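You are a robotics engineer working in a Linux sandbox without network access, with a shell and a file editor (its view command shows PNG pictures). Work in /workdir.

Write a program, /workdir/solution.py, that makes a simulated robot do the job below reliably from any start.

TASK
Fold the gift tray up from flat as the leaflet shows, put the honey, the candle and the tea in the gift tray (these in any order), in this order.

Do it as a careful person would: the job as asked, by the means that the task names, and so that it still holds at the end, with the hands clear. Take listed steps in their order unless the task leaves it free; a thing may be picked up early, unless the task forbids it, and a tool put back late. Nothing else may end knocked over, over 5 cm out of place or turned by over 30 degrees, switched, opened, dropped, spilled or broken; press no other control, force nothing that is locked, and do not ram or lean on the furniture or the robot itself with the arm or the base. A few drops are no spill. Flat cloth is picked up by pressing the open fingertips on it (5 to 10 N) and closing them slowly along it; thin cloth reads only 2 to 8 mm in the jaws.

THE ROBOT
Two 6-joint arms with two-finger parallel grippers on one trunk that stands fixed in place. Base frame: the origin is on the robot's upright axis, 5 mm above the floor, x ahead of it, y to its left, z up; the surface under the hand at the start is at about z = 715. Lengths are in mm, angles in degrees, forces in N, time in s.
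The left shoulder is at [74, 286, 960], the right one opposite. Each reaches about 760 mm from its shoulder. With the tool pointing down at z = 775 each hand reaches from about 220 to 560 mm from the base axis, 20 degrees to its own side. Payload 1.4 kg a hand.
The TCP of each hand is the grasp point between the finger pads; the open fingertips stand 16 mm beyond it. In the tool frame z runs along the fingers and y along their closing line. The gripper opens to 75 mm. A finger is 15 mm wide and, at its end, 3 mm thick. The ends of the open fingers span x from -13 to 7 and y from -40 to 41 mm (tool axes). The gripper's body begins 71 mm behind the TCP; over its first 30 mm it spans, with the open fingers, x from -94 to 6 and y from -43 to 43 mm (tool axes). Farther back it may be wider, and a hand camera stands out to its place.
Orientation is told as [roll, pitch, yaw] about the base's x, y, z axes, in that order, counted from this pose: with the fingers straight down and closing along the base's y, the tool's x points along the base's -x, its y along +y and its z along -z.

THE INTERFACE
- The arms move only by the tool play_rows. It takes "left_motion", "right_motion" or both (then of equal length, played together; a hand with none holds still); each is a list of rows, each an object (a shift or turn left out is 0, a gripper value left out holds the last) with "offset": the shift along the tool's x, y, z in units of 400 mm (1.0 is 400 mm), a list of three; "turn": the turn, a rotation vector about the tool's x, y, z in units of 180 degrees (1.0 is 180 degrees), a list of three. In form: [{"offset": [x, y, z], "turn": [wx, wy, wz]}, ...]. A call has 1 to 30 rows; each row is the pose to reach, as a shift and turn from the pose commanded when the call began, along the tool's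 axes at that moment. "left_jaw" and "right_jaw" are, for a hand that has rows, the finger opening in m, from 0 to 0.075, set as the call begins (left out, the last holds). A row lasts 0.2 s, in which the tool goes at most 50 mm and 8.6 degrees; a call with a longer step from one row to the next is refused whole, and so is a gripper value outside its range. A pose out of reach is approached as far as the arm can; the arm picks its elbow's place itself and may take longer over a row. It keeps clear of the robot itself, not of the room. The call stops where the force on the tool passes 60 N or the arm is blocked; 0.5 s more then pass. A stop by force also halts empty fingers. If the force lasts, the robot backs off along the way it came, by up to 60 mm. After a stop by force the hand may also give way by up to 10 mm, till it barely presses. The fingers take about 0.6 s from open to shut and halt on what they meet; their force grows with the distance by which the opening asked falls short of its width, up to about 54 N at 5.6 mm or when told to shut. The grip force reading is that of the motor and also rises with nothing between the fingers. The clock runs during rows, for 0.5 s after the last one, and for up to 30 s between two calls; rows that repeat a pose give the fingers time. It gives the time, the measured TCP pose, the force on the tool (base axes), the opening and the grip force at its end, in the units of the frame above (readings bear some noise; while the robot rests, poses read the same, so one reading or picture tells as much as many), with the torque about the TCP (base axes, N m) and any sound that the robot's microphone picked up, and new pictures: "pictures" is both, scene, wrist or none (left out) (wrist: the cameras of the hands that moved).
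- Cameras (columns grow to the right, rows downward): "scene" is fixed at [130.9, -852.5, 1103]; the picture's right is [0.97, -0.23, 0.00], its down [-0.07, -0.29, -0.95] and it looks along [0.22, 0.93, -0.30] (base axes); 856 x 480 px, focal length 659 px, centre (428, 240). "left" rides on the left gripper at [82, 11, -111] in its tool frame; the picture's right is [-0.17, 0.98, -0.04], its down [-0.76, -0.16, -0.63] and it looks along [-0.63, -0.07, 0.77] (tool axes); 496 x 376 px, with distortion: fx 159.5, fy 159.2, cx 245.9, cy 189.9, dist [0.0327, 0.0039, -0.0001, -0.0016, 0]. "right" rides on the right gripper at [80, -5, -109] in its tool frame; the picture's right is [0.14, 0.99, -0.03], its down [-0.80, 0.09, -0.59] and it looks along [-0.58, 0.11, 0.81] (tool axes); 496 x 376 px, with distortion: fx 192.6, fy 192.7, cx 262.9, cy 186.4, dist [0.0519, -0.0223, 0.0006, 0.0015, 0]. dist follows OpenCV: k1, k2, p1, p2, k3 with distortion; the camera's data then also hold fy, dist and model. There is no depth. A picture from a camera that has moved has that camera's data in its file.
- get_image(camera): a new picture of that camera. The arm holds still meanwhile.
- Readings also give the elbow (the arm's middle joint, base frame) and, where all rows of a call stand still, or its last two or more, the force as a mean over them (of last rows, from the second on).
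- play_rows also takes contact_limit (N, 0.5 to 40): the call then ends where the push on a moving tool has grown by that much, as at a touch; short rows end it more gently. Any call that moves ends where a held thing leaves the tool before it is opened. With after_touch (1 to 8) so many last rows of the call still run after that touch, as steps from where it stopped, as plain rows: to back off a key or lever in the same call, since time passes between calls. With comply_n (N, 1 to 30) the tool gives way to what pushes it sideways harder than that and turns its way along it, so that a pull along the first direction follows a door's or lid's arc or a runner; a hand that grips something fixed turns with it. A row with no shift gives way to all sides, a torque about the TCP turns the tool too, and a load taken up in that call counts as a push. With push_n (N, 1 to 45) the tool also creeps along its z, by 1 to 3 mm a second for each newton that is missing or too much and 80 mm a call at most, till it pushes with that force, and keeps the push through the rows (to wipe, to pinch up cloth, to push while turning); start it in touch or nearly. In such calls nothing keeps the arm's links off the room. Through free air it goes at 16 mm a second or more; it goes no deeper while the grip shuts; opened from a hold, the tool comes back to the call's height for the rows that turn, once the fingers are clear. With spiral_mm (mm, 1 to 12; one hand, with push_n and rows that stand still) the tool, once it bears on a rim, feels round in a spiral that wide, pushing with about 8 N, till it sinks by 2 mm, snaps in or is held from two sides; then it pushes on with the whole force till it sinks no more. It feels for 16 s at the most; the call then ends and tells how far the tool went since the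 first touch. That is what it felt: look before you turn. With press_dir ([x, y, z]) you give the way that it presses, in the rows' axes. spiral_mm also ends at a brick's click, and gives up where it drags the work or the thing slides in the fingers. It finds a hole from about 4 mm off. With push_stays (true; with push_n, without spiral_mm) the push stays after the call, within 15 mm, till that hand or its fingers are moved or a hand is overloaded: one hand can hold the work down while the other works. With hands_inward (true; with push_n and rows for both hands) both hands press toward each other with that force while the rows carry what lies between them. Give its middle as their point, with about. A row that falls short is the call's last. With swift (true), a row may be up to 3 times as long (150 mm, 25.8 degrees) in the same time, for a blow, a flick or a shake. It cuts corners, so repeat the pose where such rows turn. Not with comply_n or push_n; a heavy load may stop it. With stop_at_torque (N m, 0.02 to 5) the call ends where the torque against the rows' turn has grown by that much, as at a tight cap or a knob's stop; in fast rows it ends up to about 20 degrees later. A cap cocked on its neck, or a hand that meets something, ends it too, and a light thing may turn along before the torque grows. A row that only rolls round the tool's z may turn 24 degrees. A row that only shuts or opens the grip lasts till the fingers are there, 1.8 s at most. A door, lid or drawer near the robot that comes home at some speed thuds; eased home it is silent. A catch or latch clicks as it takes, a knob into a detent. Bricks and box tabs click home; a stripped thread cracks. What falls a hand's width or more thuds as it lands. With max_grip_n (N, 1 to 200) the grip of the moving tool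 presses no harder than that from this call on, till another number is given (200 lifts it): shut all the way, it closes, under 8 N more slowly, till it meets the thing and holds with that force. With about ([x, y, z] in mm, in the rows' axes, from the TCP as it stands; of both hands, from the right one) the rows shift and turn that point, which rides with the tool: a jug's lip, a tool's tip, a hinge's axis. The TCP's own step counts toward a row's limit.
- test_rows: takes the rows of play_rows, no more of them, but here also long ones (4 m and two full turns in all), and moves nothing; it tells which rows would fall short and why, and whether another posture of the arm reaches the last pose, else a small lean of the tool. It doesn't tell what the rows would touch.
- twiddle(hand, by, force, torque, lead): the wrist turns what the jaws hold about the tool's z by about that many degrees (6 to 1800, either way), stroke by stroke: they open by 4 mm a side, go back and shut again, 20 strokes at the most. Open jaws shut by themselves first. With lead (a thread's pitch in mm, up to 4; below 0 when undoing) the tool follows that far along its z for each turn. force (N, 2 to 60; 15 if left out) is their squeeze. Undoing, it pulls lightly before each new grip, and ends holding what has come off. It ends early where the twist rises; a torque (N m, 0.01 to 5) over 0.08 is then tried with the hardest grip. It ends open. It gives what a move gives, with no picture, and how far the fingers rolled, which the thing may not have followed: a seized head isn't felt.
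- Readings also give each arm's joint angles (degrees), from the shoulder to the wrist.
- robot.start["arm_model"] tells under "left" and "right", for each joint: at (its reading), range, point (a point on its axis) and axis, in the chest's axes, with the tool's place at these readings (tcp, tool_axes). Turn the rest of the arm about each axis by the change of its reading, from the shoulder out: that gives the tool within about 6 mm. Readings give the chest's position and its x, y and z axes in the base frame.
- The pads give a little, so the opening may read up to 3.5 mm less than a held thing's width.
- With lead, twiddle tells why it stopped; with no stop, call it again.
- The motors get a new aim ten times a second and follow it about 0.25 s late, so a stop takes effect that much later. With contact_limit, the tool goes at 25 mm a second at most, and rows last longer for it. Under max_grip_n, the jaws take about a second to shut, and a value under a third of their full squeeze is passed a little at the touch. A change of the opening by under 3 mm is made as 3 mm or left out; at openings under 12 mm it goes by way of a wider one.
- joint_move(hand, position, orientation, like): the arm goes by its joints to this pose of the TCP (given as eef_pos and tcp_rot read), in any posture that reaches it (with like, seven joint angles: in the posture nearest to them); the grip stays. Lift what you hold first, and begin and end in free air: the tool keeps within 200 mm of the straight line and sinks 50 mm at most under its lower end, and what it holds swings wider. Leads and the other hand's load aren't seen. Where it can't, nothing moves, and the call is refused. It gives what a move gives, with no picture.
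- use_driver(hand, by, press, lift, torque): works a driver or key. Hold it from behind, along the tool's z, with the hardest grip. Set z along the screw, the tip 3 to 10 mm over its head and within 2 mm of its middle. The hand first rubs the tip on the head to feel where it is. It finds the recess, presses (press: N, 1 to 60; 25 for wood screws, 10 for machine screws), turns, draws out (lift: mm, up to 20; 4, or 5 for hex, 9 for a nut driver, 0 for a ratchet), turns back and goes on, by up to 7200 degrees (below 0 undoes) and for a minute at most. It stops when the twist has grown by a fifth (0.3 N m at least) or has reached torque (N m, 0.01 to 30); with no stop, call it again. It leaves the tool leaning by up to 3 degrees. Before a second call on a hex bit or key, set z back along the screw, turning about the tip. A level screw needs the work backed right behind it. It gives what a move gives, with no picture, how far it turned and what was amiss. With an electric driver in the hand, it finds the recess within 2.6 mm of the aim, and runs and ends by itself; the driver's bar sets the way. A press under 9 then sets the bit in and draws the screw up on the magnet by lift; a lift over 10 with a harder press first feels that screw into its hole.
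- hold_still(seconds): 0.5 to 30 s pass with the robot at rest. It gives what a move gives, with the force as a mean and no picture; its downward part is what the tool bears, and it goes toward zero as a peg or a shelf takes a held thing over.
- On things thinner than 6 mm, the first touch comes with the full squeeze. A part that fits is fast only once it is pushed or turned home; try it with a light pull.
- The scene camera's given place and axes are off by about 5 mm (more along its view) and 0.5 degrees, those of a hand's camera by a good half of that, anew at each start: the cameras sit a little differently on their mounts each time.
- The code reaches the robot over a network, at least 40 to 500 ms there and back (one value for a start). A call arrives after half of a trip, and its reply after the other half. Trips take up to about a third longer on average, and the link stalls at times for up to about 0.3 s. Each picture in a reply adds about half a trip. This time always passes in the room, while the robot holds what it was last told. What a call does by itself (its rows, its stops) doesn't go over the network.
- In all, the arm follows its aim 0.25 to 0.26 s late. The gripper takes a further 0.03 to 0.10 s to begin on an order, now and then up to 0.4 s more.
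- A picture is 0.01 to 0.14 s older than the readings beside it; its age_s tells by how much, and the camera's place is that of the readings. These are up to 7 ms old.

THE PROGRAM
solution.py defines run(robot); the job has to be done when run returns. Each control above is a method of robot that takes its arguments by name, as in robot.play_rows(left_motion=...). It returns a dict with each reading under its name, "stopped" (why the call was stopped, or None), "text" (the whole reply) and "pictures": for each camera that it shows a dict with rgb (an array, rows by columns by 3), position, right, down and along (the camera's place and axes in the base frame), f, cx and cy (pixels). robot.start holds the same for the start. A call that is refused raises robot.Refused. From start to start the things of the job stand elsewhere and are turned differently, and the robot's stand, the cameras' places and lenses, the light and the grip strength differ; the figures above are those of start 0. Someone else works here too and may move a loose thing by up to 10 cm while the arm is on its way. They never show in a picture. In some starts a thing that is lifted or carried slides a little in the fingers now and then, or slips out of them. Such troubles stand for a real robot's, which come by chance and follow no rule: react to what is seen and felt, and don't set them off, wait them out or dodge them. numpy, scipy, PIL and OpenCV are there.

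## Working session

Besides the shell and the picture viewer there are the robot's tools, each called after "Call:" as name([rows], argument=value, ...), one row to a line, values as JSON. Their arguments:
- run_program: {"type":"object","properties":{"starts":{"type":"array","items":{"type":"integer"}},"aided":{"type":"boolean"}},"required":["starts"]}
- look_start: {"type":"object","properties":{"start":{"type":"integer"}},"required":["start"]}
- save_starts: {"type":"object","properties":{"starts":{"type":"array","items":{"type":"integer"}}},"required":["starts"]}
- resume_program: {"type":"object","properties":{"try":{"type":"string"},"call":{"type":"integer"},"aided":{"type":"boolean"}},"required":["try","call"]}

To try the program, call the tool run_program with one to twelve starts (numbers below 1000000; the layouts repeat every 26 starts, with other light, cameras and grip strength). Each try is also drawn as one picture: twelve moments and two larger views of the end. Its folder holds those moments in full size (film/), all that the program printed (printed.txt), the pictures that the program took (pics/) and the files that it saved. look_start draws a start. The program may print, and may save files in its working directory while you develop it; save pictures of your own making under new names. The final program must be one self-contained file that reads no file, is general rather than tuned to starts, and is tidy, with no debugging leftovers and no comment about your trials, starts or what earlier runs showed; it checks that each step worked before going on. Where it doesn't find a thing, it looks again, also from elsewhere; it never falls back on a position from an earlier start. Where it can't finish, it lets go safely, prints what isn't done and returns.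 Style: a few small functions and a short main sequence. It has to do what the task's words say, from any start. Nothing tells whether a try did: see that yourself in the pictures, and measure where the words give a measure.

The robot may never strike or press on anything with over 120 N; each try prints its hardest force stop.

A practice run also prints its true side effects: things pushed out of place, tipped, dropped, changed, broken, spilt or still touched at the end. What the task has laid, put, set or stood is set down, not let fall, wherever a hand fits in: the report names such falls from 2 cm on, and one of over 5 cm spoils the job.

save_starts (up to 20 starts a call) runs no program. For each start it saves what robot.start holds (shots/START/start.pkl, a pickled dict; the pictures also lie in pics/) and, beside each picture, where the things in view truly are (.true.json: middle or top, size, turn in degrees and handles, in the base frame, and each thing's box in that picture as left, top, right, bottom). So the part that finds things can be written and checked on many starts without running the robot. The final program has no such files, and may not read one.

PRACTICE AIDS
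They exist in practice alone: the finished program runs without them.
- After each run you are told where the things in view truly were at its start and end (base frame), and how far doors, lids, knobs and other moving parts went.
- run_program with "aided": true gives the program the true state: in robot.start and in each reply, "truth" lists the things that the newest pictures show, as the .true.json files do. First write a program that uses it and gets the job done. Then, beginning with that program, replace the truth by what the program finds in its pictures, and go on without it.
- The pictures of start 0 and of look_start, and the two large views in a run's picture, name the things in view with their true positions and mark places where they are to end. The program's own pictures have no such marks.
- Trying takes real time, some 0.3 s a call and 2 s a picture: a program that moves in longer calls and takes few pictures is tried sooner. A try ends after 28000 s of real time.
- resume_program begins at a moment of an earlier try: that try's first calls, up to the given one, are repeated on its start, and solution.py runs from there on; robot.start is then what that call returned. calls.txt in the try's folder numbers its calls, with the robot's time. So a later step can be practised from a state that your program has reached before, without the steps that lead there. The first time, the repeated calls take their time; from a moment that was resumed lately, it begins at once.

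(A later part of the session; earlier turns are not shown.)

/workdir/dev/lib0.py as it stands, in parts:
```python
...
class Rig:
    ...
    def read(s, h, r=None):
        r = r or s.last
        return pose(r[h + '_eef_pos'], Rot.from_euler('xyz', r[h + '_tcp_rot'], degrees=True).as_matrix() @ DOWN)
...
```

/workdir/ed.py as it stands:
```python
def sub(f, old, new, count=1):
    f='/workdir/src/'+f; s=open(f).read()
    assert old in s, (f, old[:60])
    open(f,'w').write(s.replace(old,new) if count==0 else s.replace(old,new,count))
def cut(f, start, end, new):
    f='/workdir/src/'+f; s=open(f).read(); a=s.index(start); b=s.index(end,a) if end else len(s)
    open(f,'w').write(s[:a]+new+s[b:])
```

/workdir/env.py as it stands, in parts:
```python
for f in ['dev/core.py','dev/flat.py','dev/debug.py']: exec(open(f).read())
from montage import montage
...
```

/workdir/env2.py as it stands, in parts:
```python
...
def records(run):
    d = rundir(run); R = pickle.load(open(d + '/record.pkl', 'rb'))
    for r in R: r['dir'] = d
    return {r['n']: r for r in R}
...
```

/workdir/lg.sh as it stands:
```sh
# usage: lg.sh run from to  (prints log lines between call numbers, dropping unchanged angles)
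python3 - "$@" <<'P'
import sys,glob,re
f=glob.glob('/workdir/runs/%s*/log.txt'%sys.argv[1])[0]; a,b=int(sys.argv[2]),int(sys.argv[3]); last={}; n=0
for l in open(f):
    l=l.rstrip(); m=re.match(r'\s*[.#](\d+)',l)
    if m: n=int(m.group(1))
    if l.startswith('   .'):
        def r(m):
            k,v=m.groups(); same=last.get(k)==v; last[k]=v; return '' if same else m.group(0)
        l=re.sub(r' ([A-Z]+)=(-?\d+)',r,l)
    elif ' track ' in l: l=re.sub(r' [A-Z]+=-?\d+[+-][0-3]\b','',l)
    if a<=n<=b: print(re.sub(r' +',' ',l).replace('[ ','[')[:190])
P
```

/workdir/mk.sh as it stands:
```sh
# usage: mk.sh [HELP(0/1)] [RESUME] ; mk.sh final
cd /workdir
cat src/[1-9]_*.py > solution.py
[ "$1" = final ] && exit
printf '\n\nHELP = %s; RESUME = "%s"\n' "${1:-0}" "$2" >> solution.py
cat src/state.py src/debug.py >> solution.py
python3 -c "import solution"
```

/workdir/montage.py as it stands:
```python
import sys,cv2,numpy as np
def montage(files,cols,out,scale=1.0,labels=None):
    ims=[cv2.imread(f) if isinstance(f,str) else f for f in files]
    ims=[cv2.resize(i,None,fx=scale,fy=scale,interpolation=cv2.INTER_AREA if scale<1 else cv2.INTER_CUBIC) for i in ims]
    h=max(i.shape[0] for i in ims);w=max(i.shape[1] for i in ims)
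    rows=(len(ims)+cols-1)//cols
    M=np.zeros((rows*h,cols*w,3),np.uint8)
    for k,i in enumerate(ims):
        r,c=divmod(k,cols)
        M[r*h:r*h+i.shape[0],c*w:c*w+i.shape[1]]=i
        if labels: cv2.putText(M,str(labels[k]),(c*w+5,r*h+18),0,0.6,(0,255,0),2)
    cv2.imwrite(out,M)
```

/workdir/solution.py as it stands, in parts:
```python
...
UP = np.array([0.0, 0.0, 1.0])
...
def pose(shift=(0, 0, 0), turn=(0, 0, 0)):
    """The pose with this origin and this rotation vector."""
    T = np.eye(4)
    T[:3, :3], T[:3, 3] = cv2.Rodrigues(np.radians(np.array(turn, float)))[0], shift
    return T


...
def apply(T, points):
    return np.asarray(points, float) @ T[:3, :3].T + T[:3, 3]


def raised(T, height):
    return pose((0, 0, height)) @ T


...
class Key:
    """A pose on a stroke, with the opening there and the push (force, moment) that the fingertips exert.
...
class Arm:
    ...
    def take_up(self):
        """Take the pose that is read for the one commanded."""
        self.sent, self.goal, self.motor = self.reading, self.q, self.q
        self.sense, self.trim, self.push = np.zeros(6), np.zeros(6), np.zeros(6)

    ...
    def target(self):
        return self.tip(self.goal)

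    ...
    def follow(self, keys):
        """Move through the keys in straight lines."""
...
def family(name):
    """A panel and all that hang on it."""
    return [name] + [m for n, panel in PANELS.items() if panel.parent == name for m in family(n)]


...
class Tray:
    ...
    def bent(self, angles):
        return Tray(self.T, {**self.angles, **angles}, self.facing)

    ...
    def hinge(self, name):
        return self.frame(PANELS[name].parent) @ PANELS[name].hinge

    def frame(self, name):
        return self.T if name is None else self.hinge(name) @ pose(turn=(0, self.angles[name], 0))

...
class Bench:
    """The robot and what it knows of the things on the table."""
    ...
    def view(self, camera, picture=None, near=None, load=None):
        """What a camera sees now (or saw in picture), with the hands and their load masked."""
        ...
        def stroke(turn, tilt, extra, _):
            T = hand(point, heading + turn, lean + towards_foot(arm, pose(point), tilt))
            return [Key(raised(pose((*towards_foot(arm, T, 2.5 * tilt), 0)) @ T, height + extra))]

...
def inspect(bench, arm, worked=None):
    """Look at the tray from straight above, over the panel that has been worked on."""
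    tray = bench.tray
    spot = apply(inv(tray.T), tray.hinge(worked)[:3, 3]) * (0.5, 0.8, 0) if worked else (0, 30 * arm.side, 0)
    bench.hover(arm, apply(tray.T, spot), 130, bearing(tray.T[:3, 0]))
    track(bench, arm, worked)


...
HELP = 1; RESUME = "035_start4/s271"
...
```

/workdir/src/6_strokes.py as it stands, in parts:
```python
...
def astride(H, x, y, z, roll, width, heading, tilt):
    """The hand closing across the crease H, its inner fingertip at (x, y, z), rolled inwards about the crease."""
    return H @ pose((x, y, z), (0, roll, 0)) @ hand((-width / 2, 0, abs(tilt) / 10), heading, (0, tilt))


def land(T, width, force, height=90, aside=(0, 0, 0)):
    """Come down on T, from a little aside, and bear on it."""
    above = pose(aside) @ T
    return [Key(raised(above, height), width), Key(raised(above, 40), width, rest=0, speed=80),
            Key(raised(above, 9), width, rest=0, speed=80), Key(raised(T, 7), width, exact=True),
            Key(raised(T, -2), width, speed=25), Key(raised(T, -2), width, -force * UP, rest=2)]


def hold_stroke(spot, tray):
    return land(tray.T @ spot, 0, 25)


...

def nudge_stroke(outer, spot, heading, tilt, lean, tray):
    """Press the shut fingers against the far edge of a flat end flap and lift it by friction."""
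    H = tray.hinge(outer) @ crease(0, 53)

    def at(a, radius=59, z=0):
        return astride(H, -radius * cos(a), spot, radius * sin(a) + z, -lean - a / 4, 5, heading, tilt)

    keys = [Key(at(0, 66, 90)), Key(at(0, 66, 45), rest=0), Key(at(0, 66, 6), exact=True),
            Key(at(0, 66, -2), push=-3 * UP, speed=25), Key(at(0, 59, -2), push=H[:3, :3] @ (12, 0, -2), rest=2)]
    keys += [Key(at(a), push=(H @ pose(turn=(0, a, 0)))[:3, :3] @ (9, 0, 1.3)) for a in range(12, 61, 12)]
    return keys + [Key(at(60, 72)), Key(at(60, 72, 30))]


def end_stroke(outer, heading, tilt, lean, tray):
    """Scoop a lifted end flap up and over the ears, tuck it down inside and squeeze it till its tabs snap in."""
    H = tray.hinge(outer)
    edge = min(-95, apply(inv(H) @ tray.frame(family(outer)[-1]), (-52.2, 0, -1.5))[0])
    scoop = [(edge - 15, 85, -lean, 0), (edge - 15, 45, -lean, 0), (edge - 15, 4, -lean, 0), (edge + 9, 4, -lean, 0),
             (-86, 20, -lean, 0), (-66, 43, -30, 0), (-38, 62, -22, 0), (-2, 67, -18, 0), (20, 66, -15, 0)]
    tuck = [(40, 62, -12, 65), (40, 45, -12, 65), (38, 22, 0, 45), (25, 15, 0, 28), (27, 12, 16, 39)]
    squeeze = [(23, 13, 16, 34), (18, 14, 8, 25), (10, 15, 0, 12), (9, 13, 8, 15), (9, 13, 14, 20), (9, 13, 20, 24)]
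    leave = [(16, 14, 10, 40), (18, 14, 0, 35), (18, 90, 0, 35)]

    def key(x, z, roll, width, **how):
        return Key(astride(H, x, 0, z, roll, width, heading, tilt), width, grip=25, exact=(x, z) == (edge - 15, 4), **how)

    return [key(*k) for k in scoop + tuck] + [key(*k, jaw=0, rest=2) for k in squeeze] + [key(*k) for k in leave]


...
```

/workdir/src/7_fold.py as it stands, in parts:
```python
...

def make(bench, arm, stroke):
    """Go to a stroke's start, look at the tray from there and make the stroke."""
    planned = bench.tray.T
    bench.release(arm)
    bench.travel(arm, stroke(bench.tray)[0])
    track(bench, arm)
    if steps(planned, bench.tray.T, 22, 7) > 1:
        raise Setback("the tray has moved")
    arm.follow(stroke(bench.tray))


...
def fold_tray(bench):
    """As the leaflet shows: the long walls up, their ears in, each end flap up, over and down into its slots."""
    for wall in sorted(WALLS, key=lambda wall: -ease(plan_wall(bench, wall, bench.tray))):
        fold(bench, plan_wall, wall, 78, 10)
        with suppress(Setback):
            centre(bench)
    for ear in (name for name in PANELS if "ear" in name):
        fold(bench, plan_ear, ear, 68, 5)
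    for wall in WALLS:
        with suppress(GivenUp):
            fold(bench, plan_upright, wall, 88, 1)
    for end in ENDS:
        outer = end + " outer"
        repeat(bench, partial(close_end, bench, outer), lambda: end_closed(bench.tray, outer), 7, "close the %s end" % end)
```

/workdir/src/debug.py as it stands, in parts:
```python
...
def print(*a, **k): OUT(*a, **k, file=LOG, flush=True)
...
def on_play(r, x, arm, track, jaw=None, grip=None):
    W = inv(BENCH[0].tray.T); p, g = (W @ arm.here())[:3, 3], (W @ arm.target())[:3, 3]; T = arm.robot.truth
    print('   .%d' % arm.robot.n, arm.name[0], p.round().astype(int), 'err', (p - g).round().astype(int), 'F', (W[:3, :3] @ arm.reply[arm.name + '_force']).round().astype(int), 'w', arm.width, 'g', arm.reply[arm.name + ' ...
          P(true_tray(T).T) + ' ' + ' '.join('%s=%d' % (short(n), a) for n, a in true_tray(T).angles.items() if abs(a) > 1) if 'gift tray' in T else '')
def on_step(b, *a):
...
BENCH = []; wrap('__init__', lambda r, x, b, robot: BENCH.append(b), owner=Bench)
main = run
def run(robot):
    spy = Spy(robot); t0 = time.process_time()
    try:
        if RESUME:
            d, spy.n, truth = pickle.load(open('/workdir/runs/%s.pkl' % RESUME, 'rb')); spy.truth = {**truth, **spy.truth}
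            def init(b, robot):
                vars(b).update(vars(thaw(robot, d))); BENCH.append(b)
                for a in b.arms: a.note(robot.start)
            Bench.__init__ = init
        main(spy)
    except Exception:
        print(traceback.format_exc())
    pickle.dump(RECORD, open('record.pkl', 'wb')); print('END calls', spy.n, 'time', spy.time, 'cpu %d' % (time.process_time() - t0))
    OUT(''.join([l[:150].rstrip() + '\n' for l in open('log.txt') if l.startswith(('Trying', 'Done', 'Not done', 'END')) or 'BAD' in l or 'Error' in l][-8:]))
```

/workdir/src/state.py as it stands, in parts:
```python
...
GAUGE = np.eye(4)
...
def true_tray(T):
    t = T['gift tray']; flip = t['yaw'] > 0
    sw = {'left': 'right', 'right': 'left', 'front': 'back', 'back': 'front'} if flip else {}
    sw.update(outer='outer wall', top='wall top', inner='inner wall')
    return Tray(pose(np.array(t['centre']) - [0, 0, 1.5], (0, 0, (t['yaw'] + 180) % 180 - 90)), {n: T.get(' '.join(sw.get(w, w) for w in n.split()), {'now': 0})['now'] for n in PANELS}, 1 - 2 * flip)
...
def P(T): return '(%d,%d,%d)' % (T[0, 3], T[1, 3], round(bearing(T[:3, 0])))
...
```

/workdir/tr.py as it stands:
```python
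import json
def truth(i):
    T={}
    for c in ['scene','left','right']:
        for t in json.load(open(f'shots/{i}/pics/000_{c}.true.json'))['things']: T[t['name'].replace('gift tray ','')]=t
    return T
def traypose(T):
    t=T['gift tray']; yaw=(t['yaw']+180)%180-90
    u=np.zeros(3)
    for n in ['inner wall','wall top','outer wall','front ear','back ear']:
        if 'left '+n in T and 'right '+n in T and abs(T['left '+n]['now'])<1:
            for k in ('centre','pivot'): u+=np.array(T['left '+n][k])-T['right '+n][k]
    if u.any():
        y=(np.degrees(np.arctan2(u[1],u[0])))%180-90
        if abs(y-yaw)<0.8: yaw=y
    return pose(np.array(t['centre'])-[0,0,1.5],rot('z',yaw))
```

View /workdir/m1.png

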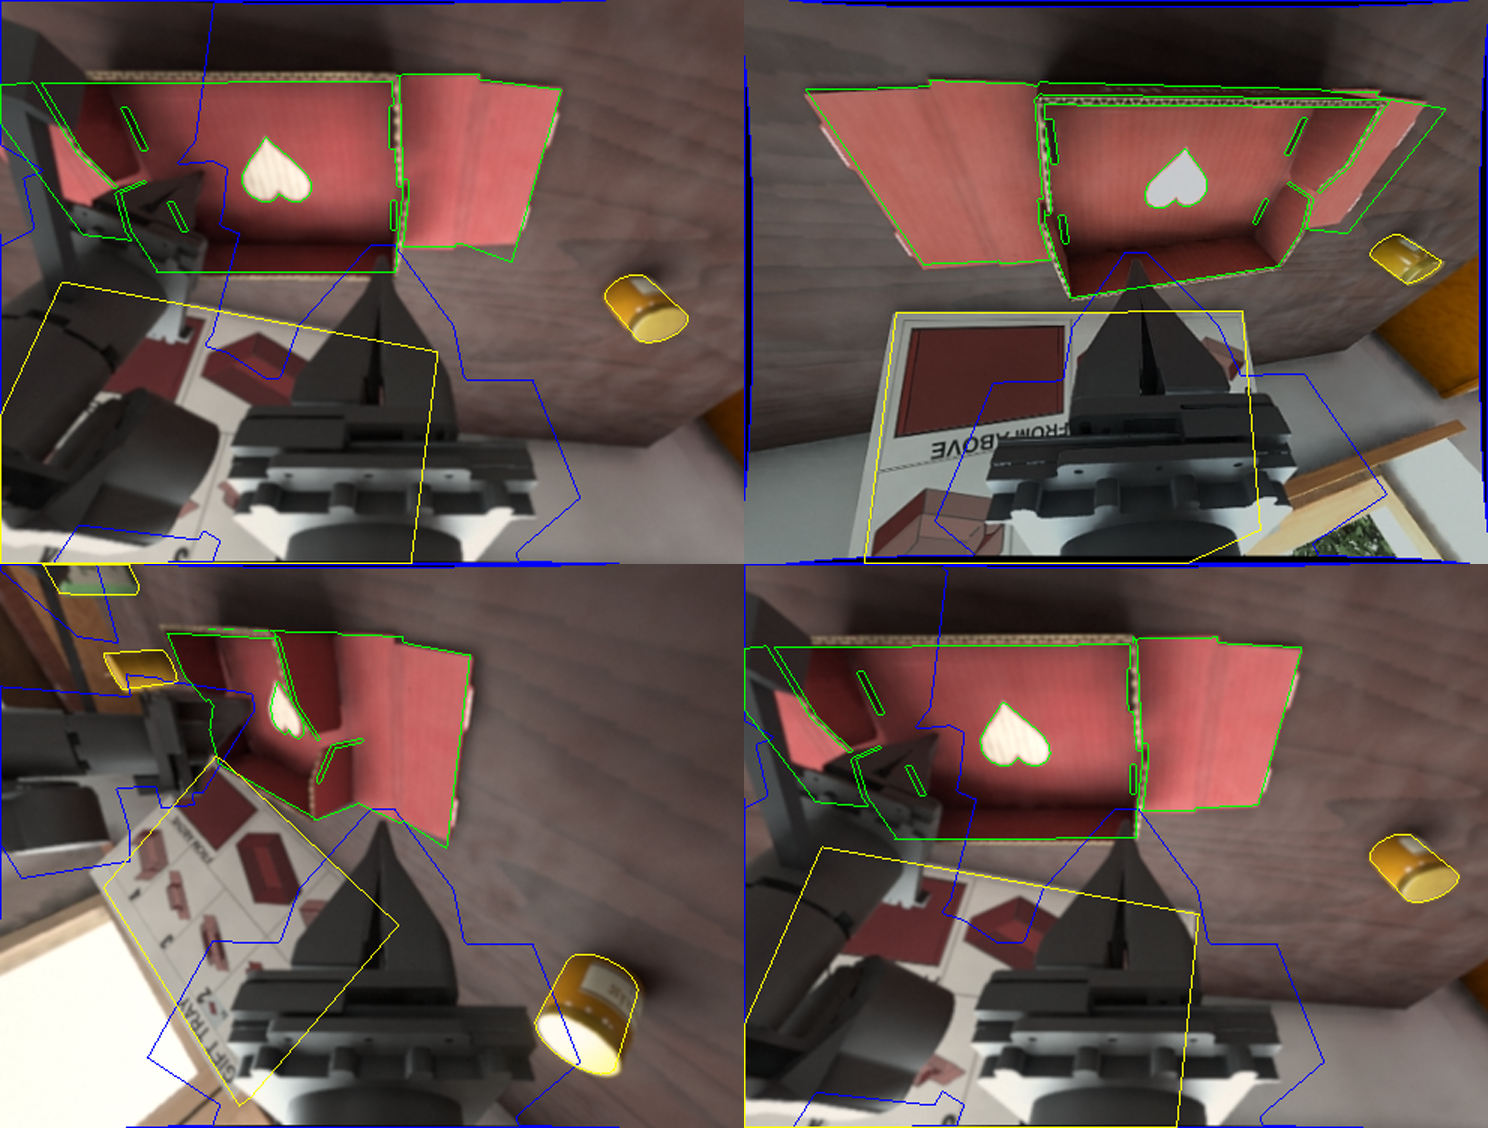

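```bash
cd /workdir && python3 - <<'E'
from ed import *
cut('6_strokes.py','def nudge_stroke','def end_stroke','''def nudge_stroke(outer, spot, heading, tilt, lean, tray):
    """Press the shut fingers against the far edge of a flat end flap and curl it up by friction."""
    H, flat = tray.hinge(outer), tray.bent(dict.fromkeys(family(outer), 0))

    def at(a, off=0, z=0):
        E = flat.bent(dict(zip(family(outer), a * np.array([0.2, 0.4, 0.4])))).frame(family(outer)[-1])
        edge = apply(inv(H) @ E, (-52.2 - off, 0, 0))
        return astride(H, edge[0], spot, edge[2] + z, -lean - a / 5, 5, heading, tilt)

    keys = [Key(at(0, 7, 90)), Key(at(0, 7, 45), rest=0), Key(at(0, 7, 6), exact=True),
            Key(at(0, 7, -2), push=-3 * UP, speed=25), Key(at(0, 0, -2), push=H[:3, :3] @ (10, 0, -2), rest=2)]
    keys += [Key(at(a), push=(H @ pose(turn=(0, a, 0)))[:3, :3] @ (8, 0, 0.8 + a / 30), rest=1 + 6 * (a == 84))
             for a in range(12, 85, 12)]
    return keys + [Key(at(84, 25)), Key(at(0, 30, 110), rest=3)]


''')
sub('6_strokes.py','return land(tray.T @ spot, 0, 25)','return land(tray.T @ spot, 0, 35)')
sub('7_fold.py','''    make(bench, arm, stroke)
    inspect(bench, arm, worked)''','''    make(bench, arm, stroke)
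    (track if stroke.func is nudge_stroke else inspect)(bench, arm, worked)''')
E
sh mk.sh 1 036_start4/s284; sed -i 's/fold(bench, plan_upright, wall, 88, 1)/fold(bench, plan_upright, wall, 84, 1)/' solution.py
```

```text
(no output)
```

Call:
resume_program(try="036_start4", call=284, aided=true)

```text
start 4: the program ran to its end; ended at 1085 s after 251 calls; force stops 0; side effects: gift front is still touched; picture: runs/037_start4/film.png
truly, at the start (base frame, mm): gift tray middle [386.0, 106.0, 720.0], turned -104.0 degrees; honey middle [508.0, 396.0, 747.0], turned -128.0 degrees; gift tray inside top [390.0, 105.0, 721.0], turned -104.0 degrees; candle middle [419.0, -276.0, 755.0], turned 114.0 degrees; tea middle [304.0, -288.0, 757.0], turned -163.0 degrees; gift tray right inner wall middle [342.0, -78.0, 720.0], turned to 0.0 degrees (shut 90.0, open 0.0); gift tray left front ear middle [327.0, 253.0, 720.0], turned to 0.0 degrees (shut 90.0, open 0.0); gift tray right wall top middle [348.0, -50.0, 720.0], turned to 0.0 degrees (shut 90.0, open 0.0); gift tray right outer wall middle [355.0, -21.0, 720.0], turned to 0.0 degrees (shut 90.0, open 0.0); gift tray left outer wall middle [416.0, 232.0, 720.0], turned to 0.0 degrees (shut 90.0, open 0.0); gift tray front wall middle [295.0, 127.0, 720.0], turned to 0.0 degrees (shut 90.0, open 0.0); gift tray left wall top middle [423.0, 261.0, 720.0], turned to 0.0 degrees (shut 90.0, open 0.0); gift tray right front ear middle [266.0, 1.0, 720.0], turned to 0.0 degrees (shut 90.0, open 0.0); gift tray left inner wall middle [430.0, 290.0, 720.0], turned to 0.0 degrees (shut 90.0, open 0.0); gift tray right back ear middle [445.0, -42.0, 720.0], turned to 0.0 degrees (shut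 90.0, open 0.0); gift tray left back ear middle [505.0, 210.0, 720.0], turned to 0.0 degrees (shut 90.0, open 0.0)
truly, at the end (base frame, mm): gift tray middle [287.0, 414.0, 891.0], turned 1.0 degrees; honey middle [508.0, 396.0, 747.0], turned -128.0 degrees; candle middle [419.0, -276.0, 755.0], turned 114.0 degrees; tea middle [304.0, -288.0, 757.0], turned -163.0 degrees; gift tray front wall middle [288.0, 348.0, 919.0], turned to 90.1 degrees (shut 90.0, open 0.0); gift tray left front ear middle [188.0, 376.0, 918.0], turned to 89.6 degrees (shut 90.0, open 0.0); gift tray right inner wall middle [384.0, 416.0, 917.0], turned to 86.8 degrees (shut 90.0, open 0.0); gift tray right wall top middle [387.0, 417.0, 944.0], turned to 92.4 degrees (shut 90.0, open 0.0); gift tray left inner wall middle [191.0, 413.0, 919.0], turned to 91.0 degrees (shut 90.0, open 0.0); gift tray left wall top middle [187.0, 413.0, 945.0], turned to 88.2 degrees (shut 90.0, open 0.0); gift tray right outer wall middle [391.0, 417.0, 917.0], turned to 89.5 degrees (shut 90.0, open 0.0); gift tray left outer wall middle [184.0, 413.0, 919.0], turned to 89.5 degrees (shut 90.0, open 0.0); gift tray back wall middle [286.0, 481.0, 917.0], turned to 89.9 degrees (shut 90.0, open 0.0)
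truly, parts that move: gift tray right inner wall turns from 90 (shut) to 0 (open) degrees: 0 at the start, -0.4 to 119.7 on the way, 86.8 at the end; gift tray left front ear turns from 90 (shut) to 0 (open) degrees: 0 at the start, 0 to 90.1 on the way, 89.6 at the end; gift tray right wall top turns from 90 (shut) to 0 (open) degrees: 0 at the start, 0 to 100 on the way, 92.4 at the end; gift tray right outer wall turns from 90 (shut) to 0 (open) degrees: 0 at the start, 0 to 90.5 on the way, 89.5 at the end; gift tray left outer wall turns from 90 (shut) to 0 (open) degrees: 0 at the start, 0 to 90.5 on the way, 89.5 at the end; gift tray front wall turns from 90 (shut) to 0 (open) degrees: 0 at the start, 0 to 92 on the way, 90.1 at the end; gift tray left wall top turns from 90 (shut) to 0 (open) degrees: 0 at the start, 0 to 99.4 on the way, 88.2 at the end; gift tray right front ear turns from 90 (shut) to 0 (open) degrees: 0 at the start, 0 to 90 on the way, 89.6 at the end
Trying again to put the tea in the tray: there is no room to take it
Trying again to put the tea in the tray: there is no room to take it
Trying again to put the tea in the tray: there is no room to take it
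Trying again to put the tea in the tray: there is no room to take it
Trying again to put the tea in the tray: there is no room to take it
Trying again to put the tea in the tray: there is no room to take it
Not done: could not put the tea in the tray; the steps after it are left undone.
END calls 535 time 1084.7 cpu 71
```

```bash
cd /workdir && sh lg.sh 037 284 535 | grep -v '^ \.' | grep -v STEP | head -50; sh lg.sh 037 302 365 | grep '^ \.'
```

```text
#284 t614 PLAN 1.0 r hold_stroke [] + 1.0 l nudge_stroke ['left outer', 0, 90, 0, 5]
#287 track (413,52,3) d[-1.8 1.7 0.1] -0.0 tilt0
#295 track (413,52,4) d[0.8 -0.8 0.5] -1.0 tilt0
#311 track (413,52,4) d[0.6 2.7 1.1] -0.8 tilt0
#311 t660 PLAN 0.7 r hold_stroke [] + 1.0 l end_stroke ['left outer', 90, 0, 35]
#316 track (413,52,4) d[-0.7 1.1 1.2] -0.9 tilt0
#325 track (413,52,4) d[2.6 2.2 -0.7] -0.2 tilt0
#347 TEXT heard: click, click
#353 track (414,52,3) d[2.5 -1.5 -0.7] -0.3 tilt0 BW=88+4 LBE=89-6 LT=88-26 LI=90+21
#353 t729 PLAN 1.0 l hold_stroke [] + 1.0 r nudge_stroke ['right outer', 0, -90, 0, 5]
#358 track (414,53,3) d[-0.3 -2.2 -0.3] -0.5 tilt0 LBE=89-4 LT=88-26 LI=90+21
#366 track (414,53,3) d[-2.1 1.7 -0.2] -0.4 tilt0 LBE=89-4 LT=88-26 LI=90+21
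#383 track (412,58,3) d[-1.4 -2.5 0.5] -0.9 tilt0 LBE=89-4 LT=88-26 LI=90+21 RO=4-5
#383 t779 PLAN 1.0 l grip_stroke ['front wall', np.float64(88.83863642781337), 0, -90, 0]
#388 track (412,57,3) d[0.7 0.1 2.1] -0.9 tilt0 LBE=89-4 LT=88-26 LI=90+21
#399 track (424,56,3) d[1.4 1.1 1. ] -0.5 tilt0 LBE=89-4 LT=88-27 LI=90+21
#399 t821 PLAN 0.6 l hold_stroke [] + 0.8 r end_stroke ['right outer', -90, 0, 28]
#401 track (424,56,3) d[2.7 0.8 0.7] -0.6 tilt0 LBE=89-4 LT=88-26 LI=90+21
#410 track (424,56,3) d[-1.7 0.1 -0. ] -0.6 tilt0 LBE=89-4 LT=88-26 LI=90+21
#432 TEXT heard: click, click
#437 track (427,56,4) d[0.3 1.6 -0.5] -0.5 tilt0 LBE=89-4 LT=88-26 LI=90+21 RFE=89-4 RBE=89-8 RT=86-70 RI=92+19
#437 t880 PLAN 0.5 l hold_stroke [] + 0.4 r end_stroke ['right outer', -90, 0, 42]
#439 track (427,56,4) d[0.9 1.8 -1.5] -1.2 tilt0 LBE=89-4 LT=88-25 LI=90+21 RFE=89-4 RBE=89-8 RO=89-5 RT=86-71 RI=92+19
#465 track (429,56,5) d[1.4 2.7 -2. ] -0.5 tilt0 LBE=89-4 LT=88-25 LI=90+20 RFE=89-4 RBE=89-8 RT=92-92 RI=86+23
#465 t925 PLAN 1.0 l grip_stroke ['front wall', np.float64(87.70670471300157), 0, -90, 0]
#470 track (429,56,5) d[1.1 -1.1 -1.9] -0.7 tilt0 LBE=89-4 LT=88-25 LI=91+20 RFE=89-4 RBE=89-8 RT=92-92 RI=86+24
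#481 track (411,86,11) d[2.4 0.8 -1.5] -0.2 tilt0 LBE=89-4 LT=88-25 LI=91+20 RFE=89-4 RBE=89-8 RT=92-92 RI=86+25
#481 t972 PLAN 0.1 l hold_stroke [] + 0.9 r end_stroke ['right outer', -90, 10, 42]
#483 track (411,86,11) d[4.3 0.2 -0.9] 0.0 tilt0 LBE=89-4 LT=88-25 LI=91+20 RFE=89-4 RBE=89-8 RO=89+4 RT=92-92 RI=86+26
#492 track (411,86,11) d[1.3 2.7 -2.3] -1.1 tilt0 LBE=89-4 LT=88-25 LI=91+20 RFE=89-4 RBE=89-7 RO=89+4 RT=92-92 RI=86+29
#520 track (412,86,12) d[2.9 0.5 -0.8] -1.0 tilt0 LBE=89-4 LT=88-25 LI=91+21 RFE=89-4 RBE=89-7 RT=92-13 RI=86-55
#520 t1032 PLAN 1.0 l grip_stroke ['front wall', np.float64(88.20854786436108), 0, -90, 0]
#525 track (412,86,12) d[0.9 -0.1 0.1] -1.0 tilt0 LBE=89-4 LT=88-25 LI=91+21 RFE=89-4 RBE=89-7 RT=92-12 RI=86-54
#534 track (390,180,-78) d[96.6 2.9 -90.9] 89.0 tilt0 LBE=89-4 LT=92-29 LI=86+25 RFE=89-4 RBE=89-7 RT=88-8 RI=91-59
#534 BAD
Trying again to close the right end: the tray does not look as expected
Trying again to put the tea in the tray: there is no room to take it
Trying again to put the tea in the tray: there is no room to take it
Trying again to put the tea in the tray: there is no room to take it
Trying again to put the tea in the tray: there is no room to take it
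Trying again to put the tea in the tray: there is no room to take it
Trying again to put the tea in the tray: there is no room to take it
Not done: could not put the tea in the tray; the steps after it are left undone.
END calls 535 time 1084.7 cpu 71
 .302 l [-2 215 16] err [-2 -2 1] F [2 6 -1] w 0.0 g 35.0 (413,52,4) LO=4 LT=5 LI=5
 .303 l [-2 211 28] err [-2 -2 -1] F [1 7 -1] w 0.0 g 35.3 (413,52,4) LO=6 LT=10 LI=9
 .304 l [-2 205 40] err [-2 -2 -1] F [0 5 0] w 0.0 g 35.9 (413,52,4) LO=8 LT=14 LI=14
 .305 l [-2 196 49] err [-2 -3 -2] F [2 5 0] w 0.0 g 35.7 (413,52,4) LT=28
 .306 l [-3 179 58] err [-3 -11 -3] F [1 3 0] w 0.0 g 34.9 (413,52,4) LO=5 LT=52
 .307 l [-3 171 61] err [-3 -8 -7] F [3 2 0] w 0.0 g 35.9 (413,52,4) LO=8 LT=58 LI=12
 .308 l [-3 165 63] err [-3 -1 -10] F [1 2 0] w 0.0 g 35.0 (413,52,4) LT=63
 .309 l [1 170 99] err [1 1 1] F [0 -2 0] w 0.0 g 35.7 (413,52,4) LT=31
 .310 l [-1 249 111] err [-1 1 0] F [-1 0 -2] w 0.0 g 35.4 (413,52,4)
 .312 l [-105 302 208] err [-2 0 0] F [4 -1 1] w 0.0 g 35.8 (413,52,4)
 .313 r [-1 -62 3] err [1 1 3] F [1 0 0] w 0.0 g 33.5 (413,52,4)
 .314 r [0 -62 92] err [2 1 2] F [0 1 -2] w 0.0 g 33.8 (413,52,4)
 .315 r [-2 -61 93] err [-2 1 -3] F [4 3 -1] w 0.0 g 34.0 (413,52,4)
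 .317 r [-2 -61 93] err [-2 1 -3] F [4 1 0] w 0.0 g 34.1 (413,52,4)
 .318 r [-4 -61 9] err [-4 1 -4] F [0 -1 1] w 0.0 g 34.1 (413,52,4)
 .319 r [-2 -64 9] err [-2 -2 -4] F [2 1 0] w 0.0 g 33.5 (413,52,4)
 .320 r [-1 -64 9] err [-1 -2 -3] F [0 1 -1] w 0.0 g 33.9 (413,52,4)
 .321 r [-2 -61 12] err [-1 1 0] F [0 0 -2] w 0.0 g 33.8 (413,52,4)
 .322 r [-2 -61 5] err [-2 1 1] F [-1 0 1] w 0.0 g 34.7 (413,52,4)
 .323 r [-1 -59 5] err [-1 3 2] F [0 0 39] w 0.0 g 33.6 (413,52,4)
 .324 l [1 224 86] err [1 1 0] F [-3 -2 0] w 0.0 g 35.2 (413,52,4)
 .326 l [-1 223 85] err [-1 0 -2] F [-1 -1 1] w 0.0 g 36.2 (413,52,4)
 .327 l [-4 223 45] err [-4 0 -2] F [-1 0 2] w 0.0 g 35.4 (413,52,4)
 .328 l [-3 223 3] err [-3 0 -2] F [-1 0 2] w 0.0 g 35.5 (413,52,4)
 .329 l [-1 223 4] err [0 0 -2] F [0 -1 -2] w 0.0 g 35.7 (413,52,4)
 .330 l [-1 221 5] err [-1 -2 0] F [1 -1 -1] w 0.0 g 35.3 (413,52,4)
 .331 l [0 223 6] err [0 1 0] F [0 0 -1] w 0.0 g 35.2 (413,52,4)
 .332 l [-1 198 5] err [-1 -1 0] F [3 2 -2] w 0.0 g 35.7 (413,52,4)
 .333 l [-2 189 22] err [-2 0 0] F [4 2 -2] w 0.0 g 35.6 (413,52,4) LO=3 LT=37 LI=2
 .334 l [-2 171 43] err [-2 1 -1] F [3 1 -3] w 0.0 g 35.5 (413,52,4) LO=12 LT=49 LI=5
 .335 l [-2 146 63] err [-2 5 0] F [0 2 -1] w 0.0 g 35.0 (413,52,4) BW=88 LO=30 LT=57 LI=7
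 .336 l [-3 110 71] err [-3 5 3] F [-4 3 1] w 0.0 g 35.7 (413,52,4) BW=86 LBE=85 LO=54 LT=67 LI=8
 .337 l [-4 86 72] err [-4 2 5] F [-3 2 2] w 0.0 g 35.7 (413,52,4) LBE=87 LO=75 LT=63
 .338 l [-3 97 62] err [-3 2 5] F [-1 0 4] w 65.5 g 0.3 (413,52,4) LFE=89 LBE=89 LO=89 LI=7
 .339 l [-2 95 45] err [-2 0 5] F [-1 0 4] w 65.5 g 0.5 (413,52,4) LO=87 LT=85 LI=9
 .340 l [-3 84 34] err [-2 -4 11] F [-4 2 5] w 45.4 g 0.1 (413,52,4) LFE=90 LBE=90 LO=90 LT=99 LI=18
 .341 l [-1 90 28] err [-1 -2 11] F [0 -1 7] w 27.7 g 0.5 (413,52,4) LI=42
 .342 l [0 91 23] err [0 -5 4] F [-2 2 1] w 38.9 g 2.0 (413,52,4) LFE=89 LBE=89 LO=89 LT=98 LI=49
 .343 l [1 99 25] err [1 2 6] F [3 -2 1] w 21.3 g 7.4 (413,52,4) LFE=90 LBE=90 LO=90 LT=71 LI=99
 .344 l [1 99 26] err [1 1 9] F [3 -1 3] w 10.9 g 21.8 (413,52,4) LT=60 LI=119
 .345 l [2 99 25] err [2 -1 9] F [2 -1 4] w 8.4 g 25.5 (413,52,4) LT=59 LI=120
 .346 l [1 99 24] err [1 -3 9] F [-3 5 4] w 10.4 g 27.1 (414,52,3) LT=69 LI=110
 .347 l [0 100 24] err [0 -4 7] F [-4 6 3] w 13.4 g 25.9 (414,52,3) LT=79 LI=100
 .348 l [1 102 24] err [1 -4 6] F [-5 7 2] w 16.2 g 29.0 (414,52,3) LT=89 LI=90
 .349 l [2 107 21] err [2 0 2] F [4 -2 -2] w 40.3 g 0.0 (414,52,3) FW=87 BW=87 LFE=89 LBE=89 LO=89 LT=88
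 .350 l [1 104 15] err [1 1 0] F [4 -2 -3] w 35.3 g 0.1 (414,52,3)
 .351 l [1 102 94] err [1 -1 3] F [0 0 -2] w 35.3 g 0.0 (414,52,3)
 .352 l [-3 82 129] err [-3 -1 -1] F [0 0 -2] w 0.0 g 36.5 (414,52,3) BW=88
 .354 r [-3 -56 8] err [1 3 3] F [1 1 -2] w 0.0 g 33.8 (414,53,3)
 .355 r [-2 -56 102] err [2 3 7] F [0 0 -1] w 0.0 g 33.6 (414,53,3)
 .356 r [-143 -384 209] err [-1 0 -1] F [3 0 0] w 0.0 g 34.0 (414,53,3)
 .357 l [0 60 92] err [0 -2 -1] F [-3 2 0] w 0.0 g 36.9 (414,53,3)
 .359 l [-2 61 89] err [-2 -1 -4] F [3 -2 -1] w 0.0 g 36.7 (414,53,3)
 .360 l [-3 61 8] err [-3 -1 -2] F [-1 1 1] w 0.0 g 37.0 (414,53,3)
 .361 l [-2 63 9] err [-2 1 -1] F [-3 2 1] w 0.0 g 36.3 (414,53,3)
 .362 l [0 63 10] err [0 1 0] F [0 0 -2] w 0.0 g 37.0 (414,53,3)
 .363 l [0 64 1] err [0 2 0] F [0 0 4] w 0.0 g 37.2 (414,53,3)
 .364 l [0 63 4] err [0 1 3] F [3 -2 38] w 0.0 g 36.6 (414,53,3)
 .365 r [0 -225 90] err [0 0 -1] F [-3 -2 0] w 0.0 g 34.0 (414,53,3)
```

```bash
cd /workdir && sh lg.sh 037 524 535 | cut -c1-130; sh lg.sh 037 372 383 | cut -c1-130;  sh lg.sh 037 419 436 | cut -c1-130
```

```text
 .524 l [-71 1 101] err [-1 1 0] F [-1 3 0] w 45.4 g 0.0 (412,86,12)
#525 track (412,86,12) d[0.9 -0.1 0.1] -1.0 tilt0 LBE=89-4 LT=88-25 LI=91+21 RFE=89-4 RBE=89-7 RT=92-12 RI=86-54
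 .526 l [-66 2 101] err [0 2 0] F [-3 3 0] w 45.4 g 0.0 (412,86,12)
 .527 l [-68 2 37] err [-2 2 -1] F [-1 1 1] w 45.4 g 0.0 (412,86,12)
 .528 l [-66 -1 38] err [0 -1 -1] F [0 0 -1] w 45.4 g 0.0 (412,86,12)
 .529 l [-65 -1 38] err [1 -1 -1] F [-1 -1 0] w 2.5 g 26.4 (412,86,12)
 .530 l [-92 41 37] err [-2 1 0] F [2 -3 0] w 2.5 g 26.4 (380,109,1)
 .531 l [-90 40 38] err [-1 0 0] F [1 -2 0] w 40.3 g 0.1 (367,110,1)
 .532 l [-89 40 98] err [1 0 0] F [0 0 -3] w 40.3 g 0.1 (365,109,1)
 .533 l [-2 31 128] err [-2 1 -2] F [-4 3 -1] w 2.0 g 51.1 (390,180,-78) FW=89 BW=90 LT=92 LI=86 RT=88 RI=91
#534 track (390,180,-78) d[96.6 2.9 -90.9] 89.0 tilt0 LBE=89-4 LT=92-29 LI=86+25 RFE=89-4 RBE=89-7 RT=88-8 RI=91-59
#534 BAD
Trying again to close the right end: the tray does not look as expected
#534 t1072 STEP tea
Trying again to put the tea in the tray: there is no room to take it
#534 t1072 STEP tea
Trying again to put the tea in the tray: there is no room to take it
#534 t1072 STEP tea
Trying again to put the tea in the tray: there is no room to take it
#534 t1072 STEP tea
Trying again to put the tea in the tray: there is no room to take it
#534 t1072 STEP tea
Trying again to put the tea in the tray: there is no room to take it
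#534 t1072 STEP tea
Trying again to put the tea in the tray: there is no room to take it
Not done: could not put the tea in the tray; the steps after it are left undone.
 .535 l [-187 -61 118] err [-1 -1 -1] F [0 4 1] w 2.0 g 51.2 (287,414,-89)
END calls 535 time 1084.7 cpu 71
 .372 r [0 -226 0] err [0 -1 1] F [-2 -1 9] w 0.0 g 34.4 (414,53,3)
 .373 r [-2 -214 0] err [-2 4 1] F [-2 -10 0] w 0.0 g 33.9 (413,57,3)
 .374 r [-3 -212 16] err [-3 5 1] F [2 -6 -1] w 0.0 g 33.6 (412,57,3) RO=4 RT=4 RI=4
 .375 r [-3 -208 30] err [-3 5 2] F [4 -5 0] w 0.0 g 33.6 (412,57,3) RO=6 RT=9 RI=8
 .376 r [-3 -203 41] err [-3 4 0] F [2 -6 0] w 0.0 g 33.5 (412,57,3) RO=9 RT=12 RI=12
 .377 r [-2 -197 50] err [-2 2 -2] F [1 -6 1] w 0.0 g 33.8 (412,58,3) RO=11 RT=17 RI=14
 .378 r [-2 -186 58] err [-2 3 -3] F [3 -4 1] w 0.0 g 34.1 (412,58,3) RO=8 RT=35
 .379 r [-2 -173 62] err [-2 5 -6] F [0 -2 -1] w 0.0 g 33.8 (412,58,3) RO=5 RT=52
 .380 r [-2 -166 64] err [-2 0 -9] F [1 -2 1] w 0.0 g 33.7 (412,58,3) RO=4 RT=62 RI=13
 .381 r [3 -169 101] err [3 -1 3] F [-1 0 -2] w 0.0 g 33.8 (412,58,3) RT=30
 .382 r [1 -248 113] err [1 0 2] F [0 0 -2] w 0.0 g 34.4 (412,58,3)
#383 track (412,58,3) d[-1.4 -2.5 0.5] -0.9 tilt0 LBE=89-4 LT=88-26 LI=90+21 RO=4-5
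#383 t779 STEP right outer
#383 t779 PLAN 1.0 l grip_stroke ['front wall', np.float64(88.83863642781337), 0, -90, 0]
 .419 r [1 -148 60] err [1 -7 -3] F [0 -3 -2] w 0.0 g 33.6 (424,56,3) RBE=81 RO=27 RT=61 RI=8
 .420 r [1 -111 69] err [1 -5 0] F [-4 -4 2] w 0.0 g 34.0 (424,56,3) RBE=86 RO=55 RT=71
 .421 r [1 -85 69] err [1 -1 1] F [-4 -3 2] w 0.0 g 33.8 (424,56,3) RFE=88 RBE=88 RO=79 RT=66
 .422 r [0 -99 58] err [0 -4 1] F [1 -1 3] w 65.5 g 0.1 (424,56,3) RFE=89 RBE=89 RO=90 RT=67 RI=7
 .423 r [1 -97 44] err [1 -2 4] F [0 0 3] w 65.5 g 0.4 (424,56,3) RT=87 RI=9
 .424 r [2 -85 33] err [2 3 10] F [-4 -5 4] w 45.4 g 0.0 (424,56,3) RFE=90 RBE=90 RT=100 RI=18
 .425 r [3 -93 27] err [3 -1 10] F [-1 -1 7] w 26.9 g 5.2 (424,56,3) RT=99 RI=45
 .426 r [3 -93 18] err [4 2 -1] F [-1 -3 0] w 39.2 g 1.8 (425,56,3) RFE=89 RBE=89 RO=89 RI=53
 .427 r [4 -103 22] err [4 -7 2] F [1 -2 0] w 17.1 g 22.6 (425,56,3) RFE=90 RBE=90 RO=90 RT=67 RI=112
 .428 r [4 -101 22] err [4 -3 5] F [4 0 1] w 11.5 g 23.7 (425,56,3) RT=60 RI=119
 .429 r [5 -102 21] err [5 -2 5] F [4 2 2] w 8.7 g 22.3 (425,56,3) RT=59
 .430 r [4 -101 20] err [4 1 4] F [-1 -5 3] w 10.4 g 26.8 (426,56,4) RT=68 RI=111
 .431 r [5 -102 20] err [5 2 3] F [-1 -6 2] w 13.4 g 26.5 (426,56,4) RT=78 RI=101
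#432 TEXT heard: click, click
 .432 r [7 -103 20] err [7 3 2] F [-3 -6 1] w 16.8 g 27.0 (427,56,4) RT=88 RI=92
 .433 r [-1 -108 17] err [-1 -1 -2] F [5 3 -2] w 39.8 g 0.0 (427,56,4) FW=89 RFE=89 RBE=89 RO=89 RT=86
 .434 r [0 -104 14] err [0 -1 -2] F [5 2 -2] w 34.7 g 0.1 (427,56,4)
 .435 r [1 -103 91] err [1 0 0] F [0 1 -1] w 34.7 g 0.1 (427,56,4)
 .436 r [-1 -83 129] err [-1 0 -1] F [-5 -4 0] w 0.0 g 38.9 (427,56,4) BW=89
```

```bash
cd /workdir && ls runs/037_start4/film; python3 - <<'E'
exec(open('env2.py').read())
R=records('037')
for n in (520,525,534): print({k:v for k,v in R[n]['truth']['gift tray'].items() if k in ('centre','yaw','tilt')})
montage([cv2.imread('runs/037_start4/v%04d.png'%n) for n in (353,437,525,534)],2,'m1.png',1.4)
E
sed -n 526,535p runs/037_start4/calls.txt
```

```text
00_588s.png
01_620s.png
02_654s.png
03_689s.png
04_727s.png
05_766s.png
06_850s.png
07_895s.png
08_945s.png
09_996s.png
10_1049s.png
11_1085s.png
{'centre': [412.0, 86.0, 720.0], 'yaw': -78.0, 'tilt': 0}
{'centre': [412.0, 86.0, 720.0], 'yaw': -78.0, 'tilt': 0}
{'centre': [390.0, 180.0, 811.0], 'yaw': 12.0, 'tilt': 0}
526 1057.0 s play_rows
527 1059.0 s play_rows
528 1060.2 s play_rows
529 1063.3 s play_rows
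530 1065.5 s play_rows
531 1067.0 s play_rows
532 1068.5 s play_rows
533 1072.9 s play_rows
534 1073.1 s get_image
535 1084.7 s play_rows
```

View /workdir/m1.png

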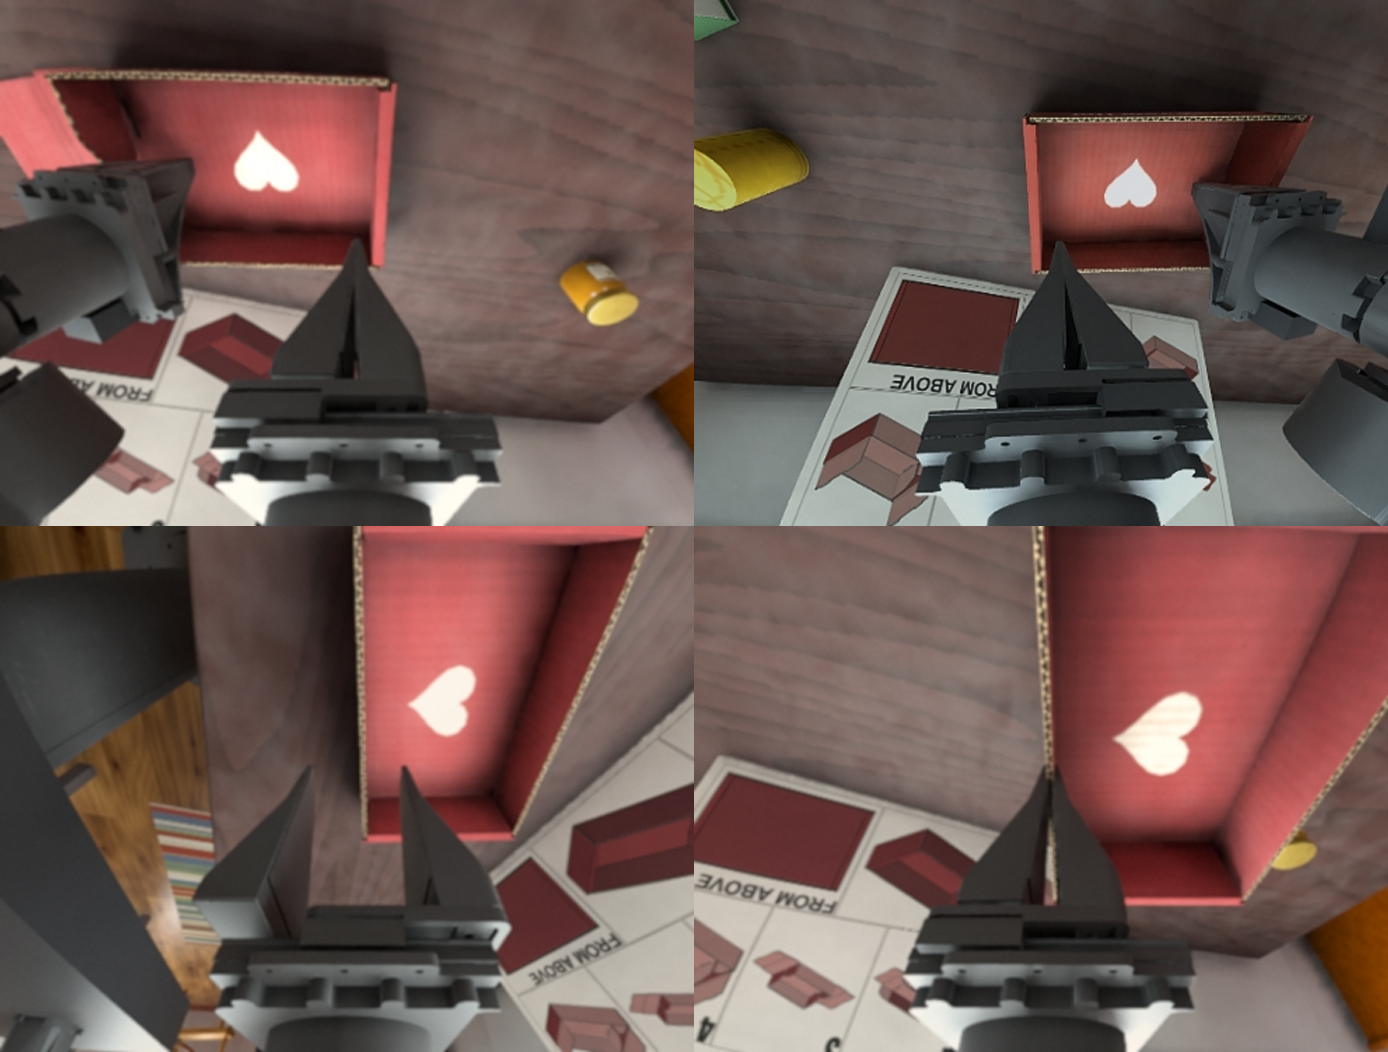

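```bash
cd /workdir && python3 - <<'E'
from ed import *
sub('debug.py','''        main(spy)''','''        experiment(Bench(spy)) if 'experiment' in globals() else main(spy)''')
sub('debug.py','''P(true_tray(T).T) + ' ' + ' '.join''','''P(true_tray(T).T) + (' z%d tilt%d ' % (dz, T['gift tray']['tilt']) if abs(dz := (GAUGE @ true_tray(T).T - BENCH[0].tray.T)[2, 3]) > 4 or T['gift tray']['tilt'] > 1 else ' ') + ' '.join''')
E
cat > mk.sh <<'E'
# usage: mk.sh [HELP(0/1)] [RESUME] [experiment file] ; mk.sh final
cd /workdir
cat src/[1-9]_*.py > solution.py
[ "$1" = final ] && exit
printf '\n\nHELP = %s; RESUME = "%s"\n' "${1:-0}" "$2" >> solution.py
cat src/state.py src/debug.py $3 >> solution.py
python3 -c "import solution"
E
cat > exp.py <<'E'
def experiment(b):
    a=b.arms[0]; a.take_up(); b.arms[1].take_up(); T=a.target(); D=raised(T,-61)
    def up(): a.follow([Key(raised(D,28),40,rest=3)]); b.view('left')
    a.follow([Key(T,40,rest=10)])
    print('A down, wide'); a.follow([Key(D,40),Key(raised(D,-12),75,rest=3)]); up()
    print('B close/open'); a.follow([Key(D,40),Key(D,0,rest=4),Key(D,40,rest=3)]); up()
    for k in range(12):
        print('C',k); a.follow([Key(D,40),Key(D,3,jaw=0,grip=25,rest=4),Key(pose((0,10*(-1)**k,0))@D@pose(turn=(0,0,6*(-1)**k)),3,jaw=0,grip=25),Key(D,3,jaw=0,grip=25),Key(D,40,rest=2)]); up()
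E
sh mk.sh 1 037_start4/s520 exp.py
```

```text
(no output)
```

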